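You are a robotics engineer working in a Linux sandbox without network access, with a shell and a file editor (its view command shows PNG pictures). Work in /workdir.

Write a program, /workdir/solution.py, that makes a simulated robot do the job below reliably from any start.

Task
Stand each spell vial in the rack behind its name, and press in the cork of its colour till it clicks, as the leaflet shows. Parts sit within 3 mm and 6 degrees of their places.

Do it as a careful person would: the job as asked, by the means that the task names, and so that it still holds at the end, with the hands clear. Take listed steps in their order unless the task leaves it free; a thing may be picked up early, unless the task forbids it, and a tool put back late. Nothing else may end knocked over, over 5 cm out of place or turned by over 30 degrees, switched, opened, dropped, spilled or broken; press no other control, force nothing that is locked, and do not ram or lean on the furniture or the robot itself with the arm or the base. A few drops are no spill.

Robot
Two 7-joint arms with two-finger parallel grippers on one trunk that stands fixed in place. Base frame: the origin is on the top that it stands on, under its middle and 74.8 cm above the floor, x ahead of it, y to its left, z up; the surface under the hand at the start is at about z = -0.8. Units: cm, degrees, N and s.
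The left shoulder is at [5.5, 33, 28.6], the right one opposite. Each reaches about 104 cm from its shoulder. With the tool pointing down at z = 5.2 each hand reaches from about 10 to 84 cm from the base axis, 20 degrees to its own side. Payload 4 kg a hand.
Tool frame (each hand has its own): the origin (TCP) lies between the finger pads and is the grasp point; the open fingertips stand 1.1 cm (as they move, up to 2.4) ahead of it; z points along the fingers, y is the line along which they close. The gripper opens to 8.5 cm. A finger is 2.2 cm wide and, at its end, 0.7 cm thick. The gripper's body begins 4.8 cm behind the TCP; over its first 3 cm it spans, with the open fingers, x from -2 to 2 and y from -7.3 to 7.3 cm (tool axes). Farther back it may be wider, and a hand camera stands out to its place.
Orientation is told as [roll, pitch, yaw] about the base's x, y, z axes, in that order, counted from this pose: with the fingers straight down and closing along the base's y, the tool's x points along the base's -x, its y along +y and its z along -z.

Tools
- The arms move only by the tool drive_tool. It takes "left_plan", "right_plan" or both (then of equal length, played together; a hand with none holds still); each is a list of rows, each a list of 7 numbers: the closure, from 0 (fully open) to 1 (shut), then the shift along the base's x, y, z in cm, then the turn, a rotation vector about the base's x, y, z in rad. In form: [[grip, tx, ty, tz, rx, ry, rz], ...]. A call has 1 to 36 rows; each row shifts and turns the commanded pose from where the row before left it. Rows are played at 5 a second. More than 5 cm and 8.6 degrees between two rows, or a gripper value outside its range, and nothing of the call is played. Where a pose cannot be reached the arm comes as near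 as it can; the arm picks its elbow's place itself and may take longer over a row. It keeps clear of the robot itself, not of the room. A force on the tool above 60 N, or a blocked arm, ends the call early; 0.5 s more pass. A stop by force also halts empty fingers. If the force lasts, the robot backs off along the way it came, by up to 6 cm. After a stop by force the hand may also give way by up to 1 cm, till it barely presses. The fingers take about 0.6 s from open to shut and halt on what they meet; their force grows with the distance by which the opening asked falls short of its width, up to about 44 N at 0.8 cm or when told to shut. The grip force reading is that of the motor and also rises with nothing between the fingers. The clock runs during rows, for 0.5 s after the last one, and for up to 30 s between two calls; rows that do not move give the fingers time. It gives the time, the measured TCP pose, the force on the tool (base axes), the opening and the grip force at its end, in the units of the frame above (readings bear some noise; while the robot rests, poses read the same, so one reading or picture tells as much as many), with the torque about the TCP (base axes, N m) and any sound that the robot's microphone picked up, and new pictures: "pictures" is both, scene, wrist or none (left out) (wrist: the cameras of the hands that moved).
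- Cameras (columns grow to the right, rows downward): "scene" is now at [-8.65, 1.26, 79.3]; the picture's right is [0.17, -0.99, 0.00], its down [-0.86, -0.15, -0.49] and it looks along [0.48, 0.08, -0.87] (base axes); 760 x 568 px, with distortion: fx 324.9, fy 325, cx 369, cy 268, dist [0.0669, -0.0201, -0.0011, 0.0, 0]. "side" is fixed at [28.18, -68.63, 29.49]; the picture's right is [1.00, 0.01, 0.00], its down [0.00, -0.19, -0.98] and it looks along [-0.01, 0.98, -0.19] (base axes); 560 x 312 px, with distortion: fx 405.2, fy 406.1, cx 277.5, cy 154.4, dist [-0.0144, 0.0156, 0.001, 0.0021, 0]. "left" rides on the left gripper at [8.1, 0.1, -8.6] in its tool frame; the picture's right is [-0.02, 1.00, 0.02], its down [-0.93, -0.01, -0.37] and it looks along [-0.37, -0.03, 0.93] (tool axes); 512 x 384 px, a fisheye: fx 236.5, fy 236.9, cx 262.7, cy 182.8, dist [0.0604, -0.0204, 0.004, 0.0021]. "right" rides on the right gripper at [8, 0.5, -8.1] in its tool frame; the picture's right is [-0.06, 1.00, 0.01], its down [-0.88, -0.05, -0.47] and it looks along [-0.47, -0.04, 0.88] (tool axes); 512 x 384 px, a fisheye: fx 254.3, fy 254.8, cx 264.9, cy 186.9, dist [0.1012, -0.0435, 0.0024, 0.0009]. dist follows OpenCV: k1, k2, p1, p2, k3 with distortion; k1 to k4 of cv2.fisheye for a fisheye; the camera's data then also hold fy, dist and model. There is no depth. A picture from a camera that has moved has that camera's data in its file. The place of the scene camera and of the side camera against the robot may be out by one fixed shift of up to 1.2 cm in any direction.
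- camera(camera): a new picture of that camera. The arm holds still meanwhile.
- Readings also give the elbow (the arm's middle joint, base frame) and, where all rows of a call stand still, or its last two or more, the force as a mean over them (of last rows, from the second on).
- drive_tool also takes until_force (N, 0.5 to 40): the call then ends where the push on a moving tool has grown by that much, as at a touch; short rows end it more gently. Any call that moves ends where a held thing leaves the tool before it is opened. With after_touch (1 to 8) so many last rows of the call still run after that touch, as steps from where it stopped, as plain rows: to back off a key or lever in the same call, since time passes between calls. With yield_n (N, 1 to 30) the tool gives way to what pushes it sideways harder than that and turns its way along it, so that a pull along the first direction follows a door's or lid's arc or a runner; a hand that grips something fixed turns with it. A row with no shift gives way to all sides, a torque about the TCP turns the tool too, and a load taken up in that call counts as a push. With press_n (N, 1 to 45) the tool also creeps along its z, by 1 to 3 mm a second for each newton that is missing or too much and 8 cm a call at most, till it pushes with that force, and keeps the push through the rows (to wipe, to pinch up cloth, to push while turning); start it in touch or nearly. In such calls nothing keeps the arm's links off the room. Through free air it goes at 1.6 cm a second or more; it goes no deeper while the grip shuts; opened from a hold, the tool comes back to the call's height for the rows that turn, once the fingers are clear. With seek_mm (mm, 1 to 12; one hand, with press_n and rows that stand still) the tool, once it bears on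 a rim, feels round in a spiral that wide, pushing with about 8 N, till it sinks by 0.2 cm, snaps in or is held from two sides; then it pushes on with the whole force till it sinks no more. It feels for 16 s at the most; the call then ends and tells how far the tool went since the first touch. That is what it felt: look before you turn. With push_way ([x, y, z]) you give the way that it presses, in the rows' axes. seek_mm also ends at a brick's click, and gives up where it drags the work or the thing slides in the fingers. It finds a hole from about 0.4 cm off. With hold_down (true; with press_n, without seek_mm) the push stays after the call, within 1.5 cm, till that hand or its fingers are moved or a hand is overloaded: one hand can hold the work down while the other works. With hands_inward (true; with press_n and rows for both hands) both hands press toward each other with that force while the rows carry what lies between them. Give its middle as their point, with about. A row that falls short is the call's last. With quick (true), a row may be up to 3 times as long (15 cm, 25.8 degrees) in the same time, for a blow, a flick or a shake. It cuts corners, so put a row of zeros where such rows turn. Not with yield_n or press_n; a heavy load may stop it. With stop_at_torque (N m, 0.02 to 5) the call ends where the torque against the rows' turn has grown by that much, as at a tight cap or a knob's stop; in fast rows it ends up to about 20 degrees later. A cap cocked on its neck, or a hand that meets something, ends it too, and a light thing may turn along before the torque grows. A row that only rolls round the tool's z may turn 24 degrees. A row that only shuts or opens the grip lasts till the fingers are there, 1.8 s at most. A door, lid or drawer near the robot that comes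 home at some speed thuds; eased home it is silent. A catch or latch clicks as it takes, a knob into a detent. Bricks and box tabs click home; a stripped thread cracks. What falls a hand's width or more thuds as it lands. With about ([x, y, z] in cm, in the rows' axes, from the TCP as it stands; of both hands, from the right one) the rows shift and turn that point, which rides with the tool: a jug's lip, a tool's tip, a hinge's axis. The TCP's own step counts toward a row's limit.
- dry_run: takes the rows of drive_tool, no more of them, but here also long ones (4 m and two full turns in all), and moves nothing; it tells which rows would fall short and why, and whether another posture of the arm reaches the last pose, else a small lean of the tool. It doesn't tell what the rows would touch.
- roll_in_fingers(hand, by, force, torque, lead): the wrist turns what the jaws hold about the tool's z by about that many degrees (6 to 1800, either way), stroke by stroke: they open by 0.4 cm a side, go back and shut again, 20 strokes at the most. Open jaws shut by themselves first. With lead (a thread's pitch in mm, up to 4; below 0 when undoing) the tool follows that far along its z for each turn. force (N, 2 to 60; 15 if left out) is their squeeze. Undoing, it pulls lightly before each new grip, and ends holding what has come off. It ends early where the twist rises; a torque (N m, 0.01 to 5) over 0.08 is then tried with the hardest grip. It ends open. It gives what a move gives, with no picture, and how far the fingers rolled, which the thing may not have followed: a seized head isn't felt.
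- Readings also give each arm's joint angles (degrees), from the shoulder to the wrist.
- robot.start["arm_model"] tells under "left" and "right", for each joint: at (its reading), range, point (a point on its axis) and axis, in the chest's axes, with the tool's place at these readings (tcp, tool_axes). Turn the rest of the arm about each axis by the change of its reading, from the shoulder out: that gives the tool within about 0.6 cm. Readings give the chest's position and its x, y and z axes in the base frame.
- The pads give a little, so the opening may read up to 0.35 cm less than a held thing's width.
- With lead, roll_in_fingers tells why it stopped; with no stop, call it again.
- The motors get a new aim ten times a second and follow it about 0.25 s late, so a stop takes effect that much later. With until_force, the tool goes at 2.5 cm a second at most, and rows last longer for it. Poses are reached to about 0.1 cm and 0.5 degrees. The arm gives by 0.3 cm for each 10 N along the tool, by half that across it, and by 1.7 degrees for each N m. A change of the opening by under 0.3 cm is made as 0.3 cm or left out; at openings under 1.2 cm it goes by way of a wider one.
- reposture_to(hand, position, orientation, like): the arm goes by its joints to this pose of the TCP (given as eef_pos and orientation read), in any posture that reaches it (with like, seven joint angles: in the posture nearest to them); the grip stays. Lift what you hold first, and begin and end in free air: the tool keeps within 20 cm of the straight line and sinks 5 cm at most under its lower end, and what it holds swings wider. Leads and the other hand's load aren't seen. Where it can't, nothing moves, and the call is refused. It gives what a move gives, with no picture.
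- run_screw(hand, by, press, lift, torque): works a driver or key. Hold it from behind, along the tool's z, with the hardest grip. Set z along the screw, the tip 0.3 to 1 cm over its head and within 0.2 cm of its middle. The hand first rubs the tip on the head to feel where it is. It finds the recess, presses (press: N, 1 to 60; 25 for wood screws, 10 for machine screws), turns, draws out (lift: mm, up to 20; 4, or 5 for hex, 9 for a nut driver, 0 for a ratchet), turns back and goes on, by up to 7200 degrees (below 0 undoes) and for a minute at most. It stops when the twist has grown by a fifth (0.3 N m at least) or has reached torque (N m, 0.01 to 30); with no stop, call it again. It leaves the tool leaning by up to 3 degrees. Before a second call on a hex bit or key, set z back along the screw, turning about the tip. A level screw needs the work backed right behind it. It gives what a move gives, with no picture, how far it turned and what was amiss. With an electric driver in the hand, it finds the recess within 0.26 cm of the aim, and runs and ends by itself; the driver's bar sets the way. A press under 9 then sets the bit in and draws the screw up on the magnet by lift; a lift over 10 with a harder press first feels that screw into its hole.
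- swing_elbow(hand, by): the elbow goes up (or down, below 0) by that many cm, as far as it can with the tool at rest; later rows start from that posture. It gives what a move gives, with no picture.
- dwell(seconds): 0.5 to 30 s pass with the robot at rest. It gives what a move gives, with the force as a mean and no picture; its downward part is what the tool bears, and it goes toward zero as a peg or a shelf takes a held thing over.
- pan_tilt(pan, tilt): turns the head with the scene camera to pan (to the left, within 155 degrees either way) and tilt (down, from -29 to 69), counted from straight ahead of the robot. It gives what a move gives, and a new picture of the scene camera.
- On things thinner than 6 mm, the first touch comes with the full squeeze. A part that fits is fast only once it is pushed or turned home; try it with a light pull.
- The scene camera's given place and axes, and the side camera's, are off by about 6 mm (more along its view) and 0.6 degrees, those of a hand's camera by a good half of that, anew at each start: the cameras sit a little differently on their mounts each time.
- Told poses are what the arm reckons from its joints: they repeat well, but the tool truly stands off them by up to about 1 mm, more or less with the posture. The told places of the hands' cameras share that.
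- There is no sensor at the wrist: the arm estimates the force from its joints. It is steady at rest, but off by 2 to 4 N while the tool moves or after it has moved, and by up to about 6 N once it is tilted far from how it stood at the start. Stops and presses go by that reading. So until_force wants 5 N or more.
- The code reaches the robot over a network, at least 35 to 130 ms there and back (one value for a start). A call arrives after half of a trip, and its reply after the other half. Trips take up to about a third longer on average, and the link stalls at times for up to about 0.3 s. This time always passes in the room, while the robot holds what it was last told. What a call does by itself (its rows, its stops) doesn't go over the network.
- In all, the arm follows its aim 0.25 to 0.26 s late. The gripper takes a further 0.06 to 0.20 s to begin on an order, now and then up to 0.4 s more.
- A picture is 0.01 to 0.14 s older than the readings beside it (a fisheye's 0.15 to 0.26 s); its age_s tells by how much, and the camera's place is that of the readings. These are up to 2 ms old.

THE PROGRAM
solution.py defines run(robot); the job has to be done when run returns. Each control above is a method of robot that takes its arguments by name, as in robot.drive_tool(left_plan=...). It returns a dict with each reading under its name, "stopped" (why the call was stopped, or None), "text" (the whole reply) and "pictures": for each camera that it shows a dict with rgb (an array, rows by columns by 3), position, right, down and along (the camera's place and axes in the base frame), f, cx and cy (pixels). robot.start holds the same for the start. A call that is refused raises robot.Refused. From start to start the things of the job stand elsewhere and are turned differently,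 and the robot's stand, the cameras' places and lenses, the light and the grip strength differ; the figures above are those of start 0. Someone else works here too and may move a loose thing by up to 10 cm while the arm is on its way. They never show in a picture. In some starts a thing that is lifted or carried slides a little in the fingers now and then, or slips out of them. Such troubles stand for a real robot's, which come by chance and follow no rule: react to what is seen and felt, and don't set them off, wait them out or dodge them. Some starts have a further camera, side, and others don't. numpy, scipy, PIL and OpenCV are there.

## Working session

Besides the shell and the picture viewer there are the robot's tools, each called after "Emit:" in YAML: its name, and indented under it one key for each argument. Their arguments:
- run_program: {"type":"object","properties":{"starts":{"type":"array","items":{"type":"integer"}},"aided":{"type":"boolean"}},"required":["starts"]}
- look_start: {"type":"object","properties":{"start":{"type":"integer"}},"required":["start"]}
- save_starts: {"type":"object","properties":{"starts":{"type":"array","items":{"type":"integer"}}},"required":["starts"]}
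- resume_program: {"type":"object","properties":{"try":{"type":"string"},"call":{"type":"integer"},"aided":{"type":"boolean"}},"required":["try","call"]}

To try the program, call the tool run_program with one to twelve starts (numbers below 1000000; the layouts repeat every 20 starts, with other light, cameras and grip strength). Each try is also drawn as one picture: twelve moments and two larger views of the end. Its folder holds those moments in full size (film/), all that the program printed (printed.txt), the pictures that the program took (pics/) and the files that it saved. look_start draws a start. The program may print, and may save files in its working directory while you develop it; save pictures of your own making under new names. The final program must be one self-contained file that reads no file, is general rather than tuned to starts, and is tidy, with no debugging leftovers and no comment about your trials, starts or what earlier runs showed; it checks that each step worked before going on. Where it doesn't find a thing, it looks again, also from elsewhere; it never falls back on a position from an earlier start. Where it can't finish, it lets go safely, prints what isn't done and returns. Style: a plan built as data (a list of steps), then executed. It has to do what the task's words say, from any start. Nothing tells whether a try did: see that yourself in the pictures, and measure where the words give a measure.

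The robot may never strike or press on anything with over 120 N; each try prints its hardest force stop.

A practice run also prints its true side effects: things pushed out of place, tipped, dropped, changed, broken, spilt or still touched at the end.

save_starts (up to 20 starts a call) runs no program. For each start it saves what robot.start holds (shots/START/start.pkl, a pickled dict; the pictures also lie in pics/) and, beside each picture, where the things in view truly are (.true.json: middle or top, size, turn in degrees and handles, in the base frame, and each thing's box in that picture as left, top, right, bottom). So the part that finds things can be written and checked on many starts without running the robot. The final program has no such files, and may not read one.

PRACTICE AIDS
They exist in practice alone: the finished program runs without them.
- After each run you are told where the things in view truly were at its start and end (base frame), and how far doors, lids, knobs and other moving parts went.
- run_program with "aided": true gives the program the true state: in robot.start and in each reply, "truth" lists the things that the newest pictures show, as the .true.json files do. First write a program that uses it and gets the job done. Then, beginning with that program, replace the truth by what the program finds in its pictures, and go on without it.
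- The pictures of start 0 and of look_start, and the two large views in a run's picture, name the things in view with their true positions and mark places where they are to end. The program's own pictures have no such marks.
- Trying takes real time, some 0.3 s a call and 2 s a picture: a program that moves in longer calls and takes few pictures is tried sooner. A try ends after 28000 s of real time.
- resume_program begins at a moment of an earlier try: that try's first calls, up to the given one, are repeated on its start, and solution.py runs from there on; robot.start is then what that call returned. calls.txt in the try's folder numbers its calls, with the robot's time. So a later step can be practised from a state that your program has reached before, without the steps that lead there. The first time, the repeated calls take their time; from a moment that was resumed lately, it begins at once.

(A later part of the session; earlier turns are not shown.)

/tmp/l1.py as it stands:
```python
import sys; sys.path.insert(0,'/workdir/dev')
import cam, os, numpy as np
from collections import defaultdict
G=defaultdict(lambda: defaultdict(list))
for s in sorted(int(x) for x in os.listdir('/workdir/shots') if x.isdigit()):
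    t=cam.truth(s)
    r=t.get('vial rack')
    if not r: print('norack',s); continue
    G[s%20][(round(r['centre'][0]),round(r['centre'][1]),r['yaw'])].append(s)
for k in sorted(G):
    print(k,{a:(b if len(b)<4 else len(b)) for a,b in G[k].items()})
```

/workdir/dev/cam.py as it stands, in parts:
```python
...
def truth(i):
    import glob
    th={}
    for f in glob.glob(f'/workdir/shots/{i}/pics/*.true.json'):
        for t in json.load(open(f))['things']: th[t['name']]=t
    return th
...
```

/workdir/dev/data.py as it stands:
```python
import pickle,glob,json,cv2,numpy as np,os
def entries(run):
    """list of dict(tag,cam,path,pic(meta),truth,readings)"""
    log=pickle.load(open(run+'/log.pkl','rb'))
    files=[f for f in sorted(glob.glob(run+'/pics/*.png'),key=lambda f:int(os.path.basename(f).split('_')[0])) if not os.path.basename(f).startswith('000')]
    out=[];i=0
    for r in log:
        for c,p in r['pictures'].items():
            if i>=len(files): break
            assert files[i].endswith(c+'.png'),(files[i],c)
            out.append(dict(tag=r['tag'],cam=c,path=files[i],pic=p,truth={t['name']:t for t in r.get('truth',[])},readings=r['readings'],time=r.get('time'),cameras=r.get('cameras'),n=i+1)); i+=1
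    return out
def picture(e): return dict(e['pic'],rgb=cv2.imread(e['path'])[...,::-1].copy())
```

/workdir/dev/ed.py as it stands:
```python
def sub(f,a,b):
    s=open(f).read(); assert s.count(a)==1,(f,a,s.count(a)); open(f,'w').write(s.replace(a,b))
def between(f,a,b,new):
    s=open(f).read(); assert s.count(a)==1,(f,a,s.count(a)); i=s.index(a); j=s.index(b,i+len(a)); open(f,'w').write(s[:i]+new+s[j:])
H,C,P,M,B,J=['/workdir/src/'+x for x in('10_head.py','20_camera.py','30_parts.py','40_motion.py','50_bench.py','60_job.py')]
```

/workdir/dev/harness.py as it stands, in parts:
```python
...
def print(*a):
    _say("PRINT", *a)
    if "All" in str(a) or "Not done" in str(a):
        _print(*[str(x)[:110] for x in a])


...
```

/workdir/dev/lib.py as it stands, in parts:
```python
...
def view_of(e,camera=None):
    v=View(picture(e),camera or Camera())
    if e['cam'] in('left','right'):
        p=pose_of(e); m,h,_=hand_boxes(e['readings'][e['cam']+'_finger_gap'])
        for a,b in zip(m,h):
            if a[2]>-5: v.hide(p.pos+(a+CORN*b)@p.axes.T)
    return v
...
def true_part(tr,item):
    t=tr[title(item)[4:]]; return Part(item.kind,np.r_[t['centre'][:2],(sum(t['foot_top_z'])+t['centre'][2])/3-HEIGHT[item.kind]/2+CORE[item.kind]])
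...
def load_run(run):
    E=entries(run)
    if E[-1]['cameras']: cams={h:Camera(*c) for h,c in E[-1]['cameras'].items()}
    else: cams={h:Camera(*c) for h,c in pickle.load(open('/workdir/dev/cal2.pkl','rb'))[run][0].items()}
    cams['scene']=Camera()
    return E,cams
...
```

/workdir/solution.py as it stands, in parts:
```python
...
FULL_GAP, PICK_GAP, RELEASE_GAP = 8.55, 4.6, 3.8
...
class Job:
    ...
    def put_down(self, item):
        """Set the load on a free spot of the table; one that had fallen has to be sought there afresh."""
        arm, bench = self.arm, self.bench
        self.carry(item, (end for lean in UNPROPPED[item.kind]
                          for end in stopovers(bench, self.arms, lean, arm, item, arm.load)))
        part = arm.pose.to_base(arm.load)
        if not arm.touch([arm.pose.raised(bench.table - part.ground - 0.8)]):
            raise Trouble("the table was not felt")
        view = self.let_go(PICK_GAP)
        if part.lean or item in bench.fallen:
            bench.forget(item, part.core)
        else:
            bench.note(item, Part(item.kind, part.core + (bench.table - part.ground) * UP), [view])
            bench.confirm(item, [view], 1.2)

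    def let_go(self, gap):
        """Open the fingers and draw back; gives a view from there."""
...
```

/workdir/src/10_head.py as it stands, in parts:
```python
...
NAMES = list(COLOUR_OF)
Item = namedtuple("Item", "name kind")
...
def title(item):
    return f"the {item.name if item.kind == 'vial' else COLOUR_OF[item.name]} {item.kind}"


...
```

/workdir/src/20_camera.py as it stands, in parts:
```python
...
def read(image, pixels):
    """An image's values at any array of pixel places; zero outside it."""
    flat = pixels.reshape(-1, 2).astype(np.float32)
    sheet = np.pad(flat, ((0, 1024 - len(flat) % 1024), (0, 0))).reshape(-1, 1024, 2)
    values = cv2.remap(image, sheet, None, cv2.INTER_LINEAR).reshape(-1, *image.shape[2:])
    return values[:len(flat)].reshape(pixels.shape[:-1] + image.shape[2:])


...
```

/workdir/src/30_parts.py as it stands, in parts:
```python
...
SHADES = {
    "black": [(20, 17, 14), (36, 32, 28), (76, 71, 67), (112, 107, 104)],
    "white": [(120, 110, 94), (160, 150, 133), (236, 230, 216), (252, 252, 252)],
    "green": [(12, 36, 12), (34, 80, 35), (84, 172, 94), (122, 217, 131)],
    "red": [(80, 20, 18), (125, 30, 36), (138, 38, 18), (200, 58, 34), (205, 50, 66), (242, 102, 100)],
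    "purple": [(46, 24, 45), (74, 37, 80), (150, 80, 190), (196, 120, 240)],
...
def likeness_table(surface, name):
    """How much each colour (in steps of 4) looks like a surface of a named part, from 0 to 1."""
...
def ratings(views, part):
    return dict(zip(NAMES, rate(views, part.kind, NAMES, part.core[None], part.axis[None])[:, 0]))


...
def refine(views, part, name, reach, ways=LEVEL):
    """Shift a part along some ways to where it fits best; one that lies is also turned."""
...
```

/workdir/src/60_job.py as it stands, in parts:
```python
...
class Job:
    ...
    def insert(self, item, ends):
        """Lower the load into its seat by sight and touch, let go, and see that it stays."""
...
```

```bash
cd /workdir && cat > /tmp/r1.py <<'EOF'
import sys; sys.path.insert(0,'/workdir/dev')
from lib import *
import lib
from multiprocessing import Pool
runs={r.split('start')[1]:r for r in sorted(os.listdir('/workdir/runs')) if r[:3]>='015' and os.path.exists(f'/workdir/runs/{r}/log.pkl')}
OLD=list(SHADES['red']); NEW=OLD[:-1]+[(245,58,82)]+OLD[-1:]
def one(run):
    out=[]
    try: E,cams=load_run('/workdir/runs/'+run)
    except Exception as e: return out
    cases=[]
    for e in E:
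        tag,item=e['tag']
        if not item or e['cam']=='scene' or not ('pick' in tag or 'let_go' in tag or 'press' in tag): continue
        it=Item(*item); t=e['truth'].get(title(it)[4:])
        if not t or t['tilt']>4: continue
        v=view_of(e,cams[e['cam']]); cases.append((it,v,refine([v],true_part(e['truth'],it),it.name,.3),e['n']))
    res=[]
    for ramp in (OLD,NEW):
        SHADES['red']=ramp; likeness_table.cache_clear()
        res.append([ratings([v],p) for it,v,p,n in cases])
    SHADES['red']=OLD; likeness_table.cache_clear()
    return [(run,n,tuple(it),a[it.name],b[it.name],a['rose'],b['rose']) for (it,v,p,n),a,b in zip(cases,*res)]
with Pool(4) as P: R=sum(P.map(one,list(runs.values())),[])
print(len(runs),len(R))
for kind in('vial','cork'):
    own=np.array([r[3:5] for r in R if r[2]==('rose',kind)]); print(kind,'own',len(own),np.percentile(own,[0,1,5,25,50],axis=0).T.round(2))
    oth=np.array([(r[5]/r[3],r[6]/r[4]) for r in R if r[2][1]==kind and r[2][0]!='rose']); print(kind,'confusion',np.percentile(oth,[50,95,99,100],axis=0).T.round(2))
    for n in NAMES:
        own=np.array([r[3] for r in R if r[2]==(n,kind)]); print('  ',n,np.percentile(own,[0,1,5,25,50]).round(2))
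EOF
nproc; time python /tmp/r1.py
```

```text
2
Still running in the background as job /tmp/bash_jobs.1000/4ccfd5190c37 (pid 14771).
```

```bash
cat /tmp/bash_jobs.1000/4ccfd5190c37/stdout /tmp/bash_jobs.1000/4ccfd5190c37/stderr
```

```text
2
35 1646
vial own 105 [[0.66 0.69 0.75 0.82 0.91]
 [0.66 0.69 0.75 0.83 0.91]]
vial confusion [[0.34 0.53 0.64 0.69]
 [0.34 0.53 0.64 0.69]]
   salt [0.61 0.65 0.76 0.93 1.  ]
   ash [0.61 0.63 0.74 0.92 1.04]
   sage [0.48 0.63 0.71 0.82 0.89]
   rose [0.66 0.69 0.75 0.82 0.91]
   lavender [0.6  0.71 0.79 0.9  0.95]
   marigold [0.75 0.77 0.83 0.89 0.98]
cork own 183 [[0.55 0.74 0.81 0.9  0.96]
 [0.55 0.74 0.82 0.89 0.95]]
cork confusion [[0.01 0.05 0.14 0.29]
 [0.01 0.05 0.14 0.29]]
   salt [0.65 0.69 0.82 0.98 1.04]
   ash [0.45 0.48 0.69 0.93 1.01]
   sage [0.52 0.75 0.82 0.89 0.94]
   rose [0.55 0.74 0.81 0.9  0.96]
   lavender [0.47 0.52 0.77 0.92 0.97]
   marigold [0.47 0.52 0.74 0.93 1.03]

real	14m33.657s
user	27m54.248s
sys	0m19.564s
```

```bash
cd /workdir && cat > /tmp/e.py <<'EOF'
import sys; sys.path.insert(0,'/workdir/dev')
from ed import *
sub(J,'''        view = self.let_go(PICK_GAP)
        if part.lean or item in bench.fallen:
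''','''        held, view = arm.grips, self.let_go(PICK_GAP)
        if part.lean or item in bench.fallen or not held:
''')
sub(J,'''one that had fallen has to be sought there afresh."""''','''one that has fallen has to be sought there afresh."""''')
EOF
python /tmp/e.py && cat src/[1-6]*.py > solution.py && awk 'length>110' solution.py; python -m pyflakes solution.py 2>&1 | head; python -c "import ast;ast.parse(open('solution.py').read())"; cat > /tmp/l2.py <<'EOF'
import sys; sys.path.insert(0,'/workdir/dev')
import cam, os
print([s for s in sorted(int(x) for x in os.listdir('/workdir/shots') if x.isdigit()) if s%20==5 and cam.truth(s)['vial rack']['centre'][1]>10])
EOF
python /tmp/l2.py; python /tmp/l1.py; cat src/20_camera.py
```

```text
python3.13: No module named pyflakes
[1085, 1145, 3105, 3145, 3225, 3285, 3345]
0 {(37, 10, -97.0): 12}
1 {(35, 7, -93.0): 12}
2 {(30, 2, -92.0): 12}
3 {(32, 10, -76.0): 10, (32, 10, -75.0): [23, 1063]}
4 {(27, 6, -92.0): 12}
5 {(27, -5, -136.0): 25, (31, 22, -91.0): 7}
6 {(27, -5, -121.0): 12}
7 {(37, 12, -91.0): 12}
8 {(33, 4, -86.0): 12}
9 {(38, 15, -85.0): 12}
10 {(36, 15, -84.0): 12}
11 {(34, 17, -95.0): 12}
12 {(28, 9, -77.0): 12}
13 {(32, -3, -102.0): 12}
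14 {(35, 10, -92.0): 12}
15 {(35, -8, -98.0): 12}
16 {(32, 2, -96.0): 12}
17 {(36, 4, -94.0): 12}
18 {(36, 2, -104.0): 12}
19 {(37, 7, -81.0): 12}
# ---------------------------------------------------------------- pictures

PLAIN_STEP = 0.3        # a step in tone that is plain to see


@dataclass
class Camera:
    """How a camera differs from its data: shift and turn on its mount, and gains against its cast."""
    mount: np.ndarray = field(default_factory=lambda: np.zeros(6))
    gains: np.ndarray = field(default_factory=lambda: np.ones(3, np.float32))


class View:
    """A picture, and where points of the room show in it."""

    def __init__(self, picture, camera):
        self.camera, self.raw = camera, np.array(picture["rgb"], np.float32)
        self.grey = cv2.GaussianBlur(self.raw.mean(2), (0, 0), 0.6)
        self.told_place = np.array(picture["position"], float)
        self.told_turn = Rotation.from_matrix(
            np.transpose([picture["right"], picture["down"], picture["along"]]))
        self.focal = np.array([picture["f"], picture["fy"]])
        self.centre = np.array([picture["cx"], picture["cy"]])
        self.dist, self.fisheye = np.array(picture["dist"]), picture["model"] == "fisheye"
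        lit = cv2.convexHull(cv2.findNonZero(np.uint8(cv2.blur(self.grey, (5, 5)) > 30)))
        self.clear = cv2.erode(cv2.fillConvexPoly(0 * self.grey, lit, 1), np.ones((9, 9)))
        self.remount()

    def remount(self):
        shift, turn = np.split(self.camera.mount, 2)
        self.place = self.told_place + self.told_turn.apply(shift)
        self.axes = (self.told_turn * Rotation.from_rotvec(turn, degrees=True)).as_matrix()

    def project(self, points):
        x, y, z = np.moveaxis((points - self.place) @ self.axes, -1, 0)
        k = self.dist
        if self.fisheye:
            radius = np.hypot(x, y) + 1e-9
            angle = np.minimum(np.arctan2(radius, z), 1.45)
            gain = angle * np.polyval([*k[::-1], 1], angle ** 2) / radius
            return np.stack([x * gain, y * gain], -1) * self.focal + self.centre
        z = np.maximum(z, 0.6 * np.hypot(x, y))
        x, y = x / z, y / z
        square = x * x + y * y
        gain = np.polyval([k[4], k[1], k[0], 1], square) + 2 * (k[2] * y + k[3] * x)
        bent = np.stack([x * gain + k[3] * square, y * gain + k[2] * square], -1)
        return bent * self.focal + self.centre

    def scale(self, points):
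        """Pixels for each cm."""
        return self.focal[0] / np.linalg.norm(points - self.place, axis=-1)

    def hide(self, corners):
        """Mark what lies behind a convex body as not shown."""
        cv2.fillConvexPoly(self.clear, cv2.convexHull(np.int32(self.project(corners))), 0)

    def without(self, spheres):
        """The same view, less the parts where bodies made of spheres show."""
        view, centres = copy.copy(self), spheres[:, :3]
        view.clear = self.clear.copy()
        for pixel, radius in zip(self.project(centres), 1.1 * spheres[:, 3] * self.scale(centres)):
            cv2.circle(view.clear, tuple(map(int, pixel)), int(radius) + 1, 0, -1)
        return view

    def shows(self, points):
        return read(self.clear, self.project(points))

    def colours(self, points):
        return read(self.raw, self.project(points)) * self.camera.gains

    def oddness(self):
        """How much each pixel stands out from its wider surroundings."""
        ground = np.float32(cv2.medianBlur(np.uint8(self.raw), 81))
        return cv2.GaussianBlur(contrast(self.raw, ground), (0, 0), 2.5)


def read(image, pixels):
    """An image's values at any array of pixel places; zero outside it."""
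    flat = pixels.reshape(-1, 2).astype(np.float32)
    sheet = np.pad(flat, ((0, 1024 - len(flat) % 1024), (0, 0))).reshape(-1, 1024, 2)
    values = cv2.remap(image, sheet, None, cv2.INTER_LINEAR).reshape(-1, *image.shape[2:])
    return values[:len(flat)].reshape(pixels.shape[:-1] + image.shape[2:])


def tone(colours):
    return np.log(colours + 20)


def contrast(a, b, plain_step=PLAIN_STEP):
    """How clearly two colours differ, from 0 to 1."""
    square = ((tone(a) - tone(b)) ** 2).sum(-1)
    return square / (square + plain_step ** 2)


def find_edges(view, points, tangents, reach):
    """Look within a reach of model edges for steps from dark (right) to bright (left).

    Gives which were found, and for these the pixel places and the normals.
    """
    pixels = view.project(points)
    normals = unit(view.project(points + 0.01 * tangents) - pixels)[:, ::-1] * [1, -1]
    span = np.maximum(reach * view.scale(points), 2.0)
    offsets = np.linspace(-1, 1, 41)[:, None] * (span[:, None] * normals)[:, None]
    places = pixels[:, None] + offsets
    bright, dark = (read(view.grey, places + side * normals[:, None]) for side in (1, -1))
    steps = bright - dark
    best, rows = steps.argmax(1), np.arange(len(points))
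    strong = steps[rows, best] > 6 + 0.1 * dark[rows, best]
    found = strong & (best > 0) & (best < 40) & (read(view.clear, places).min(1) > 0.99)
    close = np.linalg.norm(offsets - offsets[rows, best, None], axis=2) < 1.5
    weights = np.maximum(steps - 0.7 * steps[rows, best, None], 0) * close + 1e-9
    peaks = (places * weights[..., None]).sum(1) / weights.sum(1)[:, None]
    return found, peaks[found], normals[found]


# ---------------------------------------------------------------- the rack and the leaflet


def rack_edges():
    """The edges on the rack's top as rows of u, v and the way along them, the brighter side left."""
    edges = []
    for u in HOLE_U:
        for cos, sin, _ in map(heading, range(0, 360, 20)):
            edges.append((u + HOLE_RADIUS * cos, HOLE_V + HOLE_RADIUS * sin, sin, -cos))
        for along in u + np.linspace(-1.7, 1.7, 5):
            edges += [(along, NAME_V[0], 1, 0), (along, PATCH_V[1], -1, 0)]
        for v in np.linspace(NAME_V[0] + 0.3, NAME_V[1] - 0.25, 4):
            edges += [(u + LABEL_HALF, v, 0, 1), (u - LABEL_HALF, v, 0, -1)]
    return np.array(edges)


def rack_sketch(u, v):
    """How bright the rack and the table round it are, seen from above."""
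    off = np.abs(u[..., None] - HOLE_U).min(-1)
    sketch = np.where((np.abs(u) < RACK_HALF[0]) & (np.abs(v) < RACK_HALF[1]), 0.3, 0.55)
    sketch[np.hypot(off, v - HOLE_V) < HOLE_RADIUS] = 0.1
    sketch[(off < LABEL_HALF) & (NAME_V[0] < v) & (v < PATCH_V[1])] = 0.5
    sketch[(off < LABEL_HALF) & (NAME_V[0] < v) & (v < NAME_V[1])] = 0.85
    return cv2.GaussianBlur(np.float32(sketch), (0, 0), 0.7)


def spot_rack(view, near, reach, turns, cell=0.25):
    """The best match (score, frame) of the rack's sketch within a reach of a frame."""
    def grid(margin):
        return np.meshgrid(spread(17 + margin, cell), spread(4 + margin, cell))

    def crisp(image):
        """Brings out what repeats from hole to hole."""
        return image - 0.7 * cv2.blur(image, (round(5 / cell), 1))

    sketch, area, best = crisp(rack_sketch(*grid(0))), grid(reach), (0.0, near)
    grey = (view.grey - np.median(view.grey)) * view.clear
    for turn in turns:
        frame = Frame(near.origin, near.yaw + turn)
        from_above = crisp(read(grey, view.project(frame.at(*area))))
        from_above[:, ::2] += 3     # keeps the correlation defined where the picture is blank
        scores = cv2.matchTemplate(from_above, sketch, cv2.TM_CCOEFF_NORMED)
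        _, score, _, corner = cv2.minMaxLoc(scores)
        if score > best[0]:
            best = score, Frame(frame.at(*(cell * np.array(corner) - reach)), frame.yaw)
    return best


def fit_rack(views, rack, reaches, cameras=()):
    """Fit the rack's edges; with cameras, also its height and how they sit on their mounts.

    Gives the rack's frame and, for each view, the count of edges that agree.
    """
    def unpack(values):
        for camera, mount in zip(cameras, values[5:].reshape(-1, 6)):
            camera.mount = mount.copy()
        for view in views:
            view.remount()
        return Frame(rack.origin + values[:3] * [1, 1, bool(cameras)], rack.yaw + values[3])

    def misses(values):
        points, bleed = unpack(values).at(*edges[:2]), values[4]
        return [((view.project(points[found]) - pixels) * normals).sum(1) - bleed
                for view, (found, pixels, normals) in zip(views, seen)]

    edges, values = rack_edges().T, np.concatenate([np.zeros(5)] + [c.mount for c in cameras])
    for reach in reaches:
        frame = unpack(values)
        seen = [find_edges(view, frame.at(*edges[:2]), frame.at(*edges[2:]) - frame.origin, reach)
                for view in views]
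        values = least_squares(lambda guess: np.concatenate(misses(guess) + [0.3 * guess]), values,
                               loss="cauchy", f_scale=2.5 * reach, max_nfev=30).x
    return unpack(values), [int((np.abs(miss) < 0.8).sum()) for miss in misses(values)]


def rack_spheres(rack):
    top = rack.at(*np.meshgrid(np.linspace(-15.5, 15.5, 32), np.linspace(-3.75, 3.75, 7)), -0.55)
    sides = rack.at(*np.meshgrid(np.linspace(-14.5, 14.5, 20), [-2.7, 0, 2.7]), -2.2)
    return np.vstack([spheres_at(top, 0.7), spheres_at(sides, 1.6)])


def leaflet_points(leaflet, across, along):
    """Points on the leaflet's face, whose frame lies in the middle of its lower edge."""
    lean = np.radians(LEAFLET_LEAN)
    return leaflet.at(across, along * np.sin(lean), along * np.cos(lean))


def leaflet_spheres(leaflet):
    grid = np.meshgrid(np.linspace(-LEAFLET_HALF, LEAFLET_HALF, 22), np.linspace(0, LEAFLET_SLOPE, 15))
    return spheres_at(leaflet_points(leaflet, *grid), 1.2)


def spot_leaflet(views, near, reach, turns, cell):
    """The best match (score, frame) of the leaflet's white border within a reach of a frame."""
    def border(inset):
        across, along = np.linspace(-19, 19, 14), np.linspace(2, LEAFLET_SLOPE - 2, 10)
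        return np.transpose([*itertools.product(across, (inset, LEAFLET_SLOPE - inset)),
                             *itertools.product((inset - LEAFLET_HALF, LEAFLET_HALF - inset), along)])

    origins = near.at(*np.meshgrid(spread(reach, cell), spread(reach, cell))).reshape(-1, 1, 3)
    best = 0.0, near
    for turn in turns:
        frames, scores = Frame(origins, near.yaw + turn), 0
        inside, outside = (leaflet_points(frames, *border(inset)) for inset in (0.5, -0.6))
        for view in views:
            step = view.colours(inside).min(-1) - view.colours(outside).min(-1)
            votes = np.tanh(step / 50) * view.shows(inside) * view.shows(outside)
            scores = scores + votes.mean(1) / len(views)
        if scores.max() > best[0]:
            best = scores.max(), Frame(origins[scores.argmax(), 0], frames.yaw)
    return best
```

Emit:
run_program:
  starts: [3105,3225,3345,64020,118801,247762,333343,468124,570006,681207,759988,843209]

```text
start 3105: the program ran to its end; ended at 873 s after 458 calls; force stops 0; side effects: none; picture: runs/045_start3105/film.png
truly, at the start (base frame, cm): salt vial middle [13.8, 45.5, 3.0], turned 117.0 degrees; ash vial middle [37.4, 3.2, 3.0], turned 92.0 degrees; sage vial middle [22.0, 40.7, 3.0], turned -163.0 degrees; rose vial middle [18.7, -1.2, 3.0], turned -64.0 degrees; lavender vial middle [31.4, 50.3, 3.0], turned -96.0 degrees; marigold vial middle [32.2, 1.8, 3.0], turned 131.0 degrees; black cork middle [16.0, 16.3, 0.4], turned -68.0 degrees; white cork middle [14.5, 34.9, 0.4], turned -61.0 degrees; green cork middle [20.4, 9.5, 0.4], turned -81.0 degrees; red cork middle [14.1, 30.2, 0.4], turned -93.0 degrees; purple cork middle [39.6, 23.9, 0.4], turned -111.0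 degrees; yellow cork middle [38.9, 18.0, 0.4], turned -96.0 degrees; leaflet middle [53.1, 29.8, 12.5], turned -77.0 degrees; vial rack middle [31.2, 22.4, 1.0], turned -91.0 degrees; candle cup middle [37.5, -28.5, 0.4], turned -105.0 degrees
truly, at the end (base frame, cm): salt vial middle [33.0, 34.9, 4.0], turned 55.0 degrees; ash vial middle [33.0, 29.9, 4.0], turned 34.0 degrees; sage vial middle [32.9, 24.9, 4.0], turned -124.0 degrees; rose vial middle [32.7, 19.9, 4.0], turned -123.0 degrees; lavender vial middle [32.7, 14.9, 4.0], turned -36.0 degrees; marigold vial middle [32.5, 9.9, 4.0], turned -169.0 degrees; black cork middle [33.0, 34.9, 7.8], turned -32.0 degrees; white cork middle [33.0, 29.9, 7.8], turned -116.0 degrees; green cork middle [32.9, 24.9, 7.8], turned -133.0 degrees; red cork middle [32.7, 19.9, 7.8], turned -118.0 degrees; purple cork middle [32.7, 14.9, 7.8], turned -169.0 degrees; yellow cork middle [32.5, 9.9, 7.8], turned -148.0 degrees
fit: no arm has a clear way there
All vials stand corked in the rack.

start 3225: the program ran to its end; ended at 891 s after 467 calls; force stops 0; side effects: none; picture: runs/045_start3225/film.png
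truly, at the start (base frame, cm): salt vial middle [13.8, 45.5, 2.8], turned 117.0 degrees; ash vial middle [37.4, 3.2, 2.8], turned 92.0 degrees; sage vial middle [22.0, 40.7, 2.8], turned -163.0 degrees; rose vial middle [18.7, -1.2, 2.8], turned -64.0 degrees; lavender vial middle [31.4, 50.3, 2.8], turned -96.0 degrees; marigold vial middle [32.2, 1.8, 2.8], turned 131.0 degrees; black cork middle [16.0, 16.3, 0.3], turned -68.0 degrees; white cork middle [14.5, 34.9, 0.3], turned -61.0 degrees; green cork middle [20.4, 9.5, 0.3], turned -81.0 degrees; red cork middle [14.1, 30.2, 0.3], turned -93.0 degrees; purple cork middle [39.6, 23.9, 0.3], turned -111.0 degrees; yellow cork middle [38.9, 18.0, 0.3], turned -96.0 degrees; vial rack middle [31.2, 22.4, 0.9], turned -91.0 degrees; leaflet middle [53.1, 29.8, 12.3], turned -77.0 degrees
truly, at the end (base frame, cm): salt vial middle [33.1, 34.9, 3.8], turned 52.0 degrees; ash vial middle [32.9, 29.9, 3.8], turned 33.0 degrees; sage vial middle [32.9, 24.9, 3.8], turned -127.0 degrees; rose vial middle [32.7, 19.9, 3.8], turned -122.0 degrees; lavender vial middle [32.6, 14.9, 3.8], turned -35.0 degrees; marigold vial middle [32.5, 9.9, 3.8], turned -169.0 degrees; black cork middle [33.1, 34.9, 7.7], turned -31.0 degrees; white cork middle [32.9, 29.9, 7.7], turned -114.0 degrees; green cork middle [32.9, 24.9, 7.7], turned -126.0 degrees; red cork middle [32.7, 19.9, 7.7], turned -128.0 degrees; purple cork middle [32.6, 14.9, 7.7], turned -173.0 degrees; yellow cork middle [32.5, 9.9, 7.7], turned -147.0 degrees
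fit: no arm has a clear way there
All vials stand corked in the rack.

start 3345: the program ran to its end; ended at 864 s after 464 calls; force stops 0; side effects: none; picture: runs/045_start3345/film.png
truly, at the start (base frame, cm): salt vial middle [13.8, 45.5, 2.9], turned 117.0 degrees; ash vial middle [37.4, 3.3, 2.9], turned 92.0 degrees; sage vial middle [22.0, 40.7, 2.9], turned -163.0 degrees; rose vial middle [18.7, -1.2, 2.9], turned -64.0 degrees; lavender vial middle [31.4, 50.3, 2.9], turned -96.0 degrees; marigold vial middle [32.2, 1.8, 2.9], turned 131.0 degrees; black cork middle [16.0, 16.3, 0.4], turned -68.0 degrees; white cork middle [14.5, 34.9, 0.4], turned -61.0 degrees; green cork middle [20.4, 9.5, 0.4], turned -81.0 degrees; red cork middle [14.1, 30.2, 0.4], turned -93.0 degrees; purple cork middle [39.6, 23.9, 0.4], turned -111.0 degrees; yellow cork middle [38.9, 18.0, 0.4], turned -96.0 degrees; vial rack middle [31.2, 22.5, 1.0], turned -91.0 degrees; leaflet middle [53.1, 29.8, 12.4], turned -77.0 degrees; candle cup middle [37.5, -28.5, 0.4], turned -105.0 degrees; votive candle middle [50.7, -29.7, 0.9], turned -22.0 degrees
truly, at the end (base frame, cm): salt vial middle [33.0, 34.9, 3.9], turned 43.0 degrees; ash vial middle [32.9, 30.0, 3.9], turned 32.0 degrees; sage vial middle [32.8, 24.9, 3.9], turned -123.0 degrees; rose vial middle [32.7, 19.9, 3.9], turned -123.0 degrees; lavender vial middle [32.6, 14.9, 3.9], turned -38.0 degrees; marigold vial middle [32.5, 9.9, 3.9], turned -168.0 degrees; black cork middle [33.0, 34.9, 7.8], turned -31.0 degrees; white cork middle [32.9, 30.0, 7.8], turned -114.0 degrees; green cork middle [32.8, 24.9, 7.8], turned -129.0 degrees; red cork middle [32.7, 19.9, 7.8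], turned -144.0 degrees; purple cork middle [32.6, 14.9, 7.8], turned 177.0 degrees; yellow cork middle [32.5, 9.9, 7.8], turned -161.0 degrees
fit: no arm has a clear way there
All vials stand corked in the rack.

start 64020: the program ran to its end; ended at 657 s after 358 calls; force stops 0; side effects: none; picture: runs/045_start64020/film.png
truly, at the start (base frame, cm): salt vial middle [28.2, 35.5, 3.4], turned -138.0 degrees; ash vial middle [46.6, -9.9, 3.4], turned -94.0 degrees; sage vial middle [20.3, 30.4, 3.4], turned 67.0 degrees; rose vial middle [17.6, 1.4, 3.4], turned 91.0 degrees; lavender vial middle [48.6, 35.0, 3.4], turned -146.0 degrees; marigold vial middle [38.4, -16.5, 3.4], turned 162.0 degrees; black cork middle [18.8, 13.3, 0.9], turned -99.0 degrees; white cork middle [39.6, 28.3, 0.9], turned -112.0 degrees; green cork middle [26.7, -8.1, 0.9], turned -114.0 degrees; red cork middle [27.9, 4.6, 0.9], turned -86.0 degrees; purple cork middle [46.1, 13.9, 0.9], turned -90.0 degrees; yellow cork middle [44.5, 4.4, 0.9], turned 30.0 degrees; vial rack middle [36.7, 9.5, 1.5], turned -97.0 degrees; leaflet middle [63.5, 3.8, 12.9], turned -97.0 degrees
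truly, at the end (base frame, cm): salt vial middle [39.7, 21.7, 4.4], turned 170.0 degrees; ash vial middle [39.1, 16.7, 4.4], turned -157.0 degrees; sage vial middle [38.6, 11.8, 4.4], turned -135.0 degrees; rose vial middle [37.9, 6.8, 4.4], turned 27.0 degrees; lavender vial middle [37.4, 1.9, 4.4], turned -54.0 degrees; marigold vial middle [36.8, -3.1, 4.4], turned -141.0 degrees; black cork middle [39.7, 21.7, 8.3], turned -149.0 degrees; white cork middle [39.1, 16.7, 8.3], turned -93.0 degrees; green cork middle [38.6, 11.8, 8.3], turned -167.0 degrees; red cork middle [37.9, 6.8, 8.3], turned -139.0 degrees; purple cork middle [37.4, 1.9, 8.3], turned -134.0 degrees; yellow cork middle [36.8, -3.1, 8.3], turned -21.0 degrees
All vials stand corked in the rack.

start 118801: the program ran to its end; ended at 747 s after 371 calls; force stops 0; side effects: none; picture: runs/045_start118801/film.png
truly, at the start (base frame, cm): salt vial middle [30.3, 30.3, 2.8], turned -83.0 degrees; ash vial middle [39.5, -22.1, 2.8], turned -73.0 degrees; sage vial middle [34.5, 27.9, 2.8], turned 98.0 degrees; rose vial middle [23.6, -22.3, 2.8], turned -66.0 degrees; lavender vial middle [38.2, 34.3, 2.8], turned -100.0 degrees; marigold vial middle [50.3, -17.0, 2.8], turned -85.0 degrees; black cork middle [17.7, 4.4, 0.2], turned -105.0 degrees; white cork middle [20.9, 20.0, 0.2], turned -124.0 degrees; green cork middle [23.4, -0.1, 0.2], turned -93.0 degrees; red cork middle [22.1, 11.7, 0.2], turned -77.0 degrees; purple cork middle [47.0, 10.5, 0.2], turned -25.0 degrees; yellow cork middle [47.2, -9.1, 0.2], turned -101.0 degrees; vial rack middle [35.2, 7.4, 0.8], turned -93.0 degrees; leaflet middle [61.8, 6.6, 12.3], turned -93.0 degrees
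truly, at the end (base frame, cm): salt vial middle [37.5, 19.8, 3.8], turned -82.0 degrees; ash vial middle [37.2, 14.8, 3.8], turned -116.0 degrees; sage vial middle [36.9, 9.8, 3.8], turned 29.0 degrees; rose vial middle [36.7, 4.8, 3.8], turned -6.0 degrees; lavender vial middle [36.4, -0.2, 3.8], turned -141.0 degrees; marigold vial middle [36.1, -5.2, 3.8], turned -42.0 degrees; black cork middle [37.5, 19.8, 7.7], turned -137.0 degrees; white cork middle [37.2, 14.8, 7.7], turned 176.0 degrees; green cork middle [36.9, 9.8, 7.7], turned -154.0 degrees; red cork middle [36.7, 4.8, 7.7], turned -137.0 degrees; purple cork middle [36.4, -0.2, 7.7], turned -36.0 degrees; yellow cork middle [36.1, -5.2, 7.7], turned -153.0 degrees
All vials stand corked in the rack.

start 247762: the program ran to its end; ended at 675 s after 331 calls; force stops 0; side effects: none; picture: runs/045_start247762/film.png
truly, at the start (base frame, cm): salt vial middle [9.3, 20.2, 3.3], turned -99.0 degrees; ash vial middle [41.2, -22.0, 3.3], turned -67.0 degrees; sage vial middle [29.8, 30.6, 3.3], turned -135.0 degrees; rose vial middle [18.5, -25.9, 3.3], turned -56.0 degrees; lavender vial middle [20.1, 24.6, 3.3], turned 100.0 degrees; marigold vial middle [41.6, -16.2, 3.3], turned -75.0 degrees; black cork middle [14.2, -2.6, 0.7], turned 15.0 degrees; white cork middle [15.6, 16.4, 0.7], turned -81.0 degrees; green cork middle [27.7, -23.2, 0.7], turned -114.0 degrees; red cork middle [21.2, 0.5, 0.7], turned -101.0 degrees; purple cork middle [40.1, 5.2, 0.7], turned -84.0 degrees; yellow cork middle [37.9, -2.9, 0.7], turned -54.0 degrees; leaflet middle [54.0, 10.0, 12.8], turned -91.0 degrees; vial rack middle [30.0, 1.9, 1.3], turned -92.0 degrees; votive candle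 middle [41.7, -51.8, 1.3], turned -136.0 degrees; candle cup middle [25.0, -48.5, 0.7], turned -103.0 degrees
truly, at the end (base frame, cm): salt vial middle [32.0, 14.4, 4.3], turned -159.0 degrees; ash vial middle [31.9, 9.4, 4.3], turned -71.0 degrees; sage vial middle [31.7, 4.4, 4.3], turned 165.0 degrees; rose vial middle [31.5, -0.6, 4.3], turned 115.0 degrees; lavender vial middle [31.3, -5.6, 4.3], turned 17.0 degrees; marigold vial middle [31.1, -10.6, 4.3], turned -116.0 degrees; black cork middle [32.0, 14.4, 8.2], turned -34.0 degrees; white cork middle [31.9, 9.4, 8.2], turned -133.0 degrees; green cork middle [31.7, 4.4, 8.2], turned -66.0 degrees; red cork middle [31.5, -0.6, 8.2], turned -53.0 degrees; purple cork middle [31.3, -5.6, 8.2], turned -35.0 degrees; yellow cork middle [31.1, -10.6, 8.2], turned -11.0 degrees
All vials stand corked in the rack.

start 333343: the program ran to its end; ended at 687 s after 349 calls; force stops 0; side effects: none; picture: runs/045_start333343/film.png
truly, at the start (base frame, cm): salt vial middle [5.2, 22.4, 2.9], turned -63.0 degrees; ash vial middle [46.2, -5.6, 2.9], turned -78.0 degrees; sage vial middle [13.6, 27.5, 2.9], turned 160.0 degrees; rose vial middle [18.6, -14.5, 2.9], turned 55.0 degrees; lavender vial middle [30.2, 34.3, 2.9], turned -70.0 degrees; marigold vial middle [45.8, -11.2, 2.9], turned -122.0 degrees; black cork middle [17.3, 9.4, 0.3], turned 37.0 degrees; white cork middle [24.1, 31.6, 0.3], turned 173.0 degrees; green cork middle [18.9, -3.4, 0.3], turned -87.0 degrees; red cork middle [18.7, 14.8, 0.3], turned -117.0 degrees; purple cork middle [38.7, 29.7, 0.3], turned 23.0 degrees; yellow cork middle [45.5, 8.0, 0.3], turned -85.0 degrees; vial rack middle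 [31.8, 10.2, 0.9], turned -76.0 degrees; leaflet middle [58.6, 13.9, 12.4], turned -76.0 degrees
truly, at the end (base frame, cm): salt vial middle [30.2, 22.8, 3.9], turned -99.0 degrees; ash vial middle [31.5, 17.9, 3.9], turned 162.0 degrees; sage vial middle [32.7, 13.1, 3.9], turned 113.0 degrees; rose vial middle [33.9, 8.2, 3.9], turned 110.0 degrees; lavender vial middle [35.2, 3.4, 3.9], turned -9.0 degrees; marigold vial middle [36.4, -1.5, 3.9], turned -161.0 degrees; black cork middle [30.2, 22.8, 7.7], turned -30.0 degrees; white cork middle [31.5, 17.9, 7.7], turned 105.0 degrees; green cork middle [32.7, 13.1, 7.7], turned -138.0 degrees; red cork middle [33.9, 8.2, 7.7], turned -169.0 degrees; purple cork middle [35.2, 3.4, 7.7], turned -24.0 degrees; yellow cork middle [36.4, -1.5, 7.7], turned -73.0 degrees
All vials stand corked in the rack.

start 468124: the program ran to its end; ended at 705 s after 354 calls; force stops 0; side effects: none; picture: runs/045_start468124/film.png
truly, at the start (base frame, cm): salt vial middle [6.4, 22.3, 3.1], turned -53.0 degrees; ash vial middle [27.9, -22.8, 3.1], turned -79.0 degrees; sage vial middle [14.0, 31.5, 3.1], turned 15.0 degrees; rose vial middle [18.7, -16.3, 3.1], turned -116.0 degrees; lavender vial middle [28.0, 26.7, 3.1], turned -134.0 degrees; marigold vial middle [37.9, -15.8, 3.1], turned -104.0 degrees; black cork middle [15.9, 7.8, 0.6], turned -93.0 degrees; white cork middle [20.4, 25.9, 0.6], turned -162.0 degrees; green cork middle [11.4, -4.3, 0.6], turned -58.0 degrees; red cork middle [13.5, 16.9, 0.6], turned -115.0 degrees; purple cork middle [36.7, 4.2, 0.6], turned -54.0 degrees; yellow cork middle [35.8, -4.0, 0.6], turned -51.0 degrees; leaflet middle [53.1, 4.9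, 12.6], turned -90.0 degrees; vial rack middle [26.9, 6.2, 1.2], turned -92.0 degrees
truly, at the end (base frame, cm): salt vial middle [29.0, 18.7, 4.1], turned -98.0 degrees; ash vial middle [28.8, 13.7, 4.1], turned -18.0 degrees; sage vial middle [28.6, 8.7, 4.1], turned 22.0 degrees; rose vial middle [28.4, 3.7, 4.1], turned -56.0 degrees; lavender vial middle [28.1, -1.3, 4.1], turned 159.0 degrees; marigold vial middle [28.0, -6.3, 4.1], turned -155.0 degrees; black cork middle [29.0, 18.7, 8.0], turned -154.0 degrees; white cork middle [28.8, 13.7, 8.0], turned -135.0 degrees; green cork middle [28.6, 8.7, 8.0], turned -134.0 degrees; red cork middle [28.4, 3.7, 8.0], turned -173.0 degrees; purple cork middle [28.1, -1.3, 8.0], turned -115.0 degrees; yellow cork middle [28.0, -6.3, 8.0], turned -115.0 degrees
fit: no arm has a clear way there
All vials stand corked in the rack.

start 570006: the program ran to its end; ended at 687 s after 358 calls; force stops 0; side effects: none; picture: runs/045_start570006/film.png
truly, at the start (base frame, cm): salt vial middle [24.2, 23.1, 3.0], turned -126.0 degrees; ash vial middle [3.3, -21.6, 3.0], turned -160.0 degrees; sage vial middle [48.0, 10.0, 3.0], turned -131.0 degrees; rose vial middle [14.0, -26.8, 3.0], turned -74.0 degrees; lavender vial middle [37.7, 22.4, 3.0], turned -96.0 degrees; marigold vial middle [18.6, -22.6, 3.0], turned -119.0 degrees; black cork middle [18.4, -4.4, 0.5], turned -108.0 degrees; white cork middle [26.4, 9.2, 0.5], turned -122.0 degrees; green cork middle [11.4, -4.3, 0.5], turned -135.0 degrees; red cork middle [22.1, 4.4, 0.5], turned 168.0 degrees; purple cork middle [37.1, -6.0, 0.5], turned -137.0 degrees; yellow cork middle [33.6, -17.2, 0.5], turned -123.0 degrees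; leaflet middle [48.3, -18.3, 12.5], turned -123.0 degrees; vial rack middle [27.0, -5.0, 1.1], turned -121.0 degrees
truly, at the end (base frame, cm): salt vial middle [34.9, 4.8, 4.0], turned -131.0 degrees; ash vial middle [32.3, 0.6, 4.0], turned -103.0 degrees; sage vial middle [29.7, -3.7, 4.0], turned -163.0 degrees; rose vial middle [27.1, -8.0, 4.0], turned 94.0 degrees; lavender vial middle [24.5, -12.3, 4.0], turned -16.0 degrees; marigold vial middle [21.9, -16.6, 4.0], turned -50.0 degrees; black cork middle [34.9, 4.8, 7.9], turned -53.0 degrees; white cork middle [32.3, 0.6, 7.9], turned -164.0 degrees; green cork middle [29.7, -3.7, 7.9], turned 126.0 degrees; red cork middle [27.1, -8.0, 7.9], turned 120.0 degrees; purple cork middle [24.5, -12.3, 7.9], turned -81.0 degrees; yellow cork middle [21.9, -16.6, 7.9], turned -90.0 degrees
All vials stand corked in the rack.

start 681207: the program ran to its end; ended at 774 s after 431 calls; force stops 0; side effects: none; picture: runs/045_start681207/film.png
truly, at the start (base frame, cm): salt vial middle [15.7, 22.8, 3.7], turned -81.0 degrees; ash vial middle [45.6, -19.4, 3.7], turned -88.0 degrees; sage vial middle [45.7, 44.3, 3.7], turned -135.0 degrees; rose vial middle [37.3, -11.1, 3.7], turned -67.0 degrees; lavender vial middle [30.5, 34.8, 3.7], turned -111.0 degrees; marigold vial middle [48.2, -7.1, 3.7], turned -115.0 degrees; black cork middle [29.8, 11.0, 1.1], turned -91.0 degrees; white cork middle [21.4, 24.3, 1.1], turned -132.0 degrees; green cork middle [27.8, -8.3, 1.1], turned -59.0 degrees; red cork middle [22.7, 17.9, 1.1], turned -86.0 degrees; purple cork middle [49.9, 27.4, 1.1], turned -77.0 degrees; yellow cork middle [44.8, 7.9, 1.1], turned -123.0 degrees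; vial rack middle [36.9, 11.7, 1.7], turned -91.0 degrees; leaflet middle [63.3, 11.8, 13.2], turned -91.0 degrees; candle cup middle [33.6, -35.5, 1.1], turned -52.0 degrees
truly, at the end (base frame, cm): salt vial middle [38.8, 24.2, 4.7], turned 102.0 degrees; ash vial middle [38.6, 19.2, 4.7], turned -132.0 degrees; sage vial middle [38.5, 14.2, 4.7], turned -52.0 degrees; rose vial middle [38.4, 9.2, 4.7], turned -6.0 degrees; lavender vial middle [38.4, 4.2, 4.7], turned -155.0 degrees; marigold vial middle [38.2, -0.9, 4.7], turned -56.0 degrees; black cork middle [38.8, 24.2, 8.6], turned -42.0 degrees; white cork middle [38.6, 19.2, 8.6], turned 165.0 degrees; green cork middle [38.5, 14.2, 8.6], turned -103.0 degrees; red cork middle [38.4, 9.2, 8.6], turned -134.0 degrees; purple cork middle [38.4, 4.2, 8.6], turned -6.0 degrees; yellow cork middle [38.2, -0.9, 8.6], turned -83.0 degrees
All vials stand corked in the rack.

start 759988: the program ran to its end; ended at 697 s after 353 calls; force stops 0; side effects: none; picture: runs/045_start759988/film.png
truly, at the start (base frame, cm): salt vial middle [14.0, 25.6, 3.1], turned -37.0 degrees; ash vial middle [23.1, -24.4, 3.1], turned -93.0 degrees; sage vial middle [24.1, 29.0, 3.1], turned 61.0 degrees; rose vial middle [16.7, -8.1, 3.1], turned -117.0 degrees; lavender vial middle [43.6, 29.6, 3.1], turned -76.0 degrees; marigold vial middle [37.9, -25.5, 3.1], turned -74.0 degrees; black cork middle [19.0, 1.4, 0.5], turned 97.0 degrees; white cork middle [20.5, 15.1, 0.5], turned -128.0 degrees; green cork middle [12.2, -2.4, 0.5], turned -60.0 degrees; red cork middle [21.2, 7.6, 0.5], turned -87.0 degrees; purple cork middle [40.7, 18.7, 0.5], turned -59.0 degrees; yellow cork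 middle [42.3, -3.7, 0.5], turned -46.0 degrees; leaflet middle [58.8, 5.3, 12.6], turned -79.0 degrees; vial rack middle [32.8, 4.1, 1.1], turned -86.0 degrees
truly, at the end (base frame, cm): salt vial middle [33.6, 16.7, 4.1], turned -148.0 degrees; ash vial middle [33.9, 11.8, 4.1], turned -32.0 degrees; sage vial middle [34.3, 6.8, 4.1], turned -15.0 degrees; rose vial middle [34.6, 1.8, 4.1], turned -57.0 degrees; lavender vial middle [34.9, -3.3, 4.1], turned 36.0 degrees; marigold vial middle [35.3, -8.2, 4.1], turned -1.0 degrees; black cork middle [33.6, 16.7, 8.0], turned 172.0 degrees; white cork middle [33.9, 11.8, 8.0], turned 174.0 degrees; green cork middle [34.3, 6.8, 8.0], turned -105.0 degrees; red cork middle [34.6, 1.8, 8.0], turned -136.0 degrees; purple cork middle [34.9, -3.3, 8.0], turned -86.0 degrees; yellow cork middle [35.3, -8.2, 8.0], turned -86.0 degrees
All vials stand corked in the rack.

start 843209: the program ran to its end; ended at 745 s after 411 calls; force stops 0; side effects: none; picture: runs/045_start843209/film.png
truly, at the start (base frame, cm): salt vial middle [22.9, 35.7, 2.8], turned -46.0 degrees; ash vial middle [36.6, -9.0, 2.8], turned -73.0 degrees; sage vial middle [49.7, 43.9, 2.8], turned 110.0 degrees; rose vial middle [29.1, -10.6, 2.8], turned -97.0 degrees; lavender vial middle [42.5, 36.4, 2.8], turned -103.0 degrees; marigold vial middle [43.3, -10.0, 2.8], turned -113.0 degrees; black cork middle [21.1, 7.9, 0.2], turned -123.0 degrees; white cork middle [18.6, 16.2, 0.2], turned -87.0 degrees; green cork middle [28.2, -1.0, 0.2], turned -131.0 degrees; red cork middle [26.9, 19.8, 0.2], turned -67.0 degrees; purple cork middle [47.3, 24.8, 0.2], turned 131.0 degrees; yellow cork middle [47.1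, 6.7, 0.2], turned -105.0 degrees; vial rack middle [37.7, 15.2, 0.8], turned -85.0 degrees; leaflet middle [61.2, 8.3, 12.3], turned -93.0 degrees
truly, at the end (base frame, cm): salt vial middle [38.2, 27.8, 3.8], turned -159.0 degrees; ash vial middle [38.6, 22.8, 3.8], turned -134.0 degrees; sage vial middle [39.1, 17.8, 3.8], turned 75.0 degrees; rose vial middle [39.6, 12.9, 3.8], turned -33.0 degrees; lavender vial middle [40.1, 7.9, 3.8], turned -71.0 degrees; marigold vial middle [40.5, 2.9, 3.8], turned -61.0 degrees; black cork middle [38.2, 27.8, 7.6], turned -70.0 degrees; white cork middle [38.6, 22.8, 7.6], turned -144.0 degrees; green cork middle [39.1, 17.8, 7.6], turned 175.0 degrees; red cork middle [39.6, 12.9, 7.6], turned -125.0 degrees; purple cork middle [40.1, 7.9, 7.6], turned -121.0 degrees; yellow cork middle [40.5, 2.9, 7.6], turned -77.0 degrees
All vials stand corked in the rack.
```

```bash
cd /workdir; cp solution.py old/solution_final2.py; cp -r src old/src9; cat dev/check.py dev/slides.py; python dev/check.py <<'EOF'
3105 31.2 22.4 1.0 -91 33.0 34.9 33.0 29.9 32.9 24.9 32.7 19.9 32.7 14.9 32.5 9.9 4.0 7.8
3225 31.2 22.4 0.9 -91 33.1 34.9 32.9 29.9 32.9 24.9 32.7 19.9 32.6 14.9 32.5 9.9 3.8 7.7
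3345 31.2 22.5 1.0 -91 33.0 34.9 32.9 30.0 32.8 24.9 32.7 19.9 32.6 14.9 32.5 9.9 3.9 7.8
64020 36.7 9.5 1.5 -97 39.7 21.7 39.1 16.7 38.6 11.8 37.9 6.8 37.4 1.9 36.8 -3.1 4.4 8.3
118801 35.2 7.4 0.8 -93 37.5 19.8 37.2 14.8 36.9 9.8 36.7 4.8 36.4 -0.2 36.1 -5.2 3.8 7.7
247762 30.0 1.9 1.3 -92 32.0 14.4 31.9 9.4 31.7 4.4 31.5 -0.6 31.3 -5.6 31.1 -10.6 4.3 8.2
333343 31.8 10.2 0.9 -76 30.2 22.8 31.5 17.9 32.7 13.1 33.9 8.2 35.2 3.4 36.4 -1.5 3.9 7.7
468124 26.9 6.2 1.2 -92 29.0 18.7 28.8 13.7 28.6 8.7 28.4 3.7 28.1 -1.3 28.0 -6.3 4.1 8.0
570006 27.0 -5.0 1.1 -121 34.9 4.8 32.3 0.6 29.7 -3.7 27.1 -8.0 24.5 -12.3 21.9 -16.6 4.0 7.9
681207 36.9 11.7 1.7 -91 38.8 24.2 38.6 19.2 38.5 14.2 38.4 9.2 38.4 4.2 38.2 -0.9 4.7 8.6
759988 32.8 4.1 1.1 -86 33.6 16.7 33.9 11.8 34.3 6.8 34.6 1.8 34.9 -3.3 35.3 -8.2 4.1 8.0
843209 37.7 15.2 0.8 -85 38.2 27.8 38.6 22.8 39.1 17.8 39.6 12.9 40.1 7.9 40.5 2.9 3.8 7.6
EOF
python dev/slides.py runs/045_*
```

```text
import numpy as np,sys
for line in sys.stdin:
    n=[float(x) for x in line.split()]
    if not n: continue
    s,(x,y,z,yaw),v,(vz,cz)=int(n[0]),n[1:5],np.reshape(n[5:17],(6,2)),n[17:]
    a=np.radians(yaw); U=np.array([np.cos(a),np.sin(a)]); V=np.array([-U[1],U[0]])
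    holes=np.array([x,y])+np.arange(-12.5,13,5)[:,None]*U+1.6*V
    print(s,'worst off hole %.1f mm'%(10*np.linalg.norm(v-holes,axis=1).max()),'vial over rack %.1f'%(vz-z),'cork over vial %.1f'%(cz-vz))
# slides as the program measured them: from the heights of its two pictures above a hole
import json,glob,sys,numpy as np
for run in sys.argv[1:]:
    P=[json.load(open(f)) for f in sorted(glob.glob(run+'/pics/*.json')) if 'left' in f or 'right' in f]
    out=[]
    for a,b in zip(P,P[1:]):
        d=np.subtract(a['position'],b['position'])
        if np.dot(a['along'],b['along'])>.9995 and np.dot(a['right'],b['right'])>.9995 and np.hypot(*d[:2])<.7 and -1.2<d[2]<2.6: out.append(2.2-d[2])
    print(run[5:],len(out),[round(x,1) for x in map(float,out) if x>.3],end=' | ')
3105 worst off hole 0.9 mm vial over rack 3.0 cork over vial 3.8
3225 worst off hole 0.9 mm vial over rack 2.9 cork over vial 3.9
3345 worst off hole 1.1 mm vial over rack 2.9 cork over vial 3.9
64020 worst off hole 1.1 mm vial over rack 2.9 cork over vial 3.9
118801 worst off hole 0.5 mm vial over rack 3.0 cork over vial 3.9
247762 worst off hole 0.8 mm vial over rack 3.0 cork over vial 3.9
333343 worst off hole 1.5 mm vial over rack 3.0 cork over vial 3.8
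468124 worst off hole 1.5 mm vial over rack 2.9 cork over vial 3.9
570006 worst off hole 1.3 mm vial over rack 2.9 cork over vial 3.9
681207 worst off hole 1.1 mm vial over rack 3.0 cork over vial 3.9
759988 worst off hole 1.2 mm vial over rack 3.0 cork over vial 3.9
843209 worst off hole 1.6 mm vial over rack 3.0 cork over vial 3.8
045_start118801 12 [] | 045_start247762 12 [] | 045_start3105 12 [] | 045_start3225 12 [] | 045_start333343 12 [] | 045_start3345 12 [0.7] | 045_start468124 12 [] | 045_start570006 12 [] | 045_start64020 12 [] | 045_start681207 12 [] | 045_start759988 12 [] | 045_start843209 12 [1.0] | 
```

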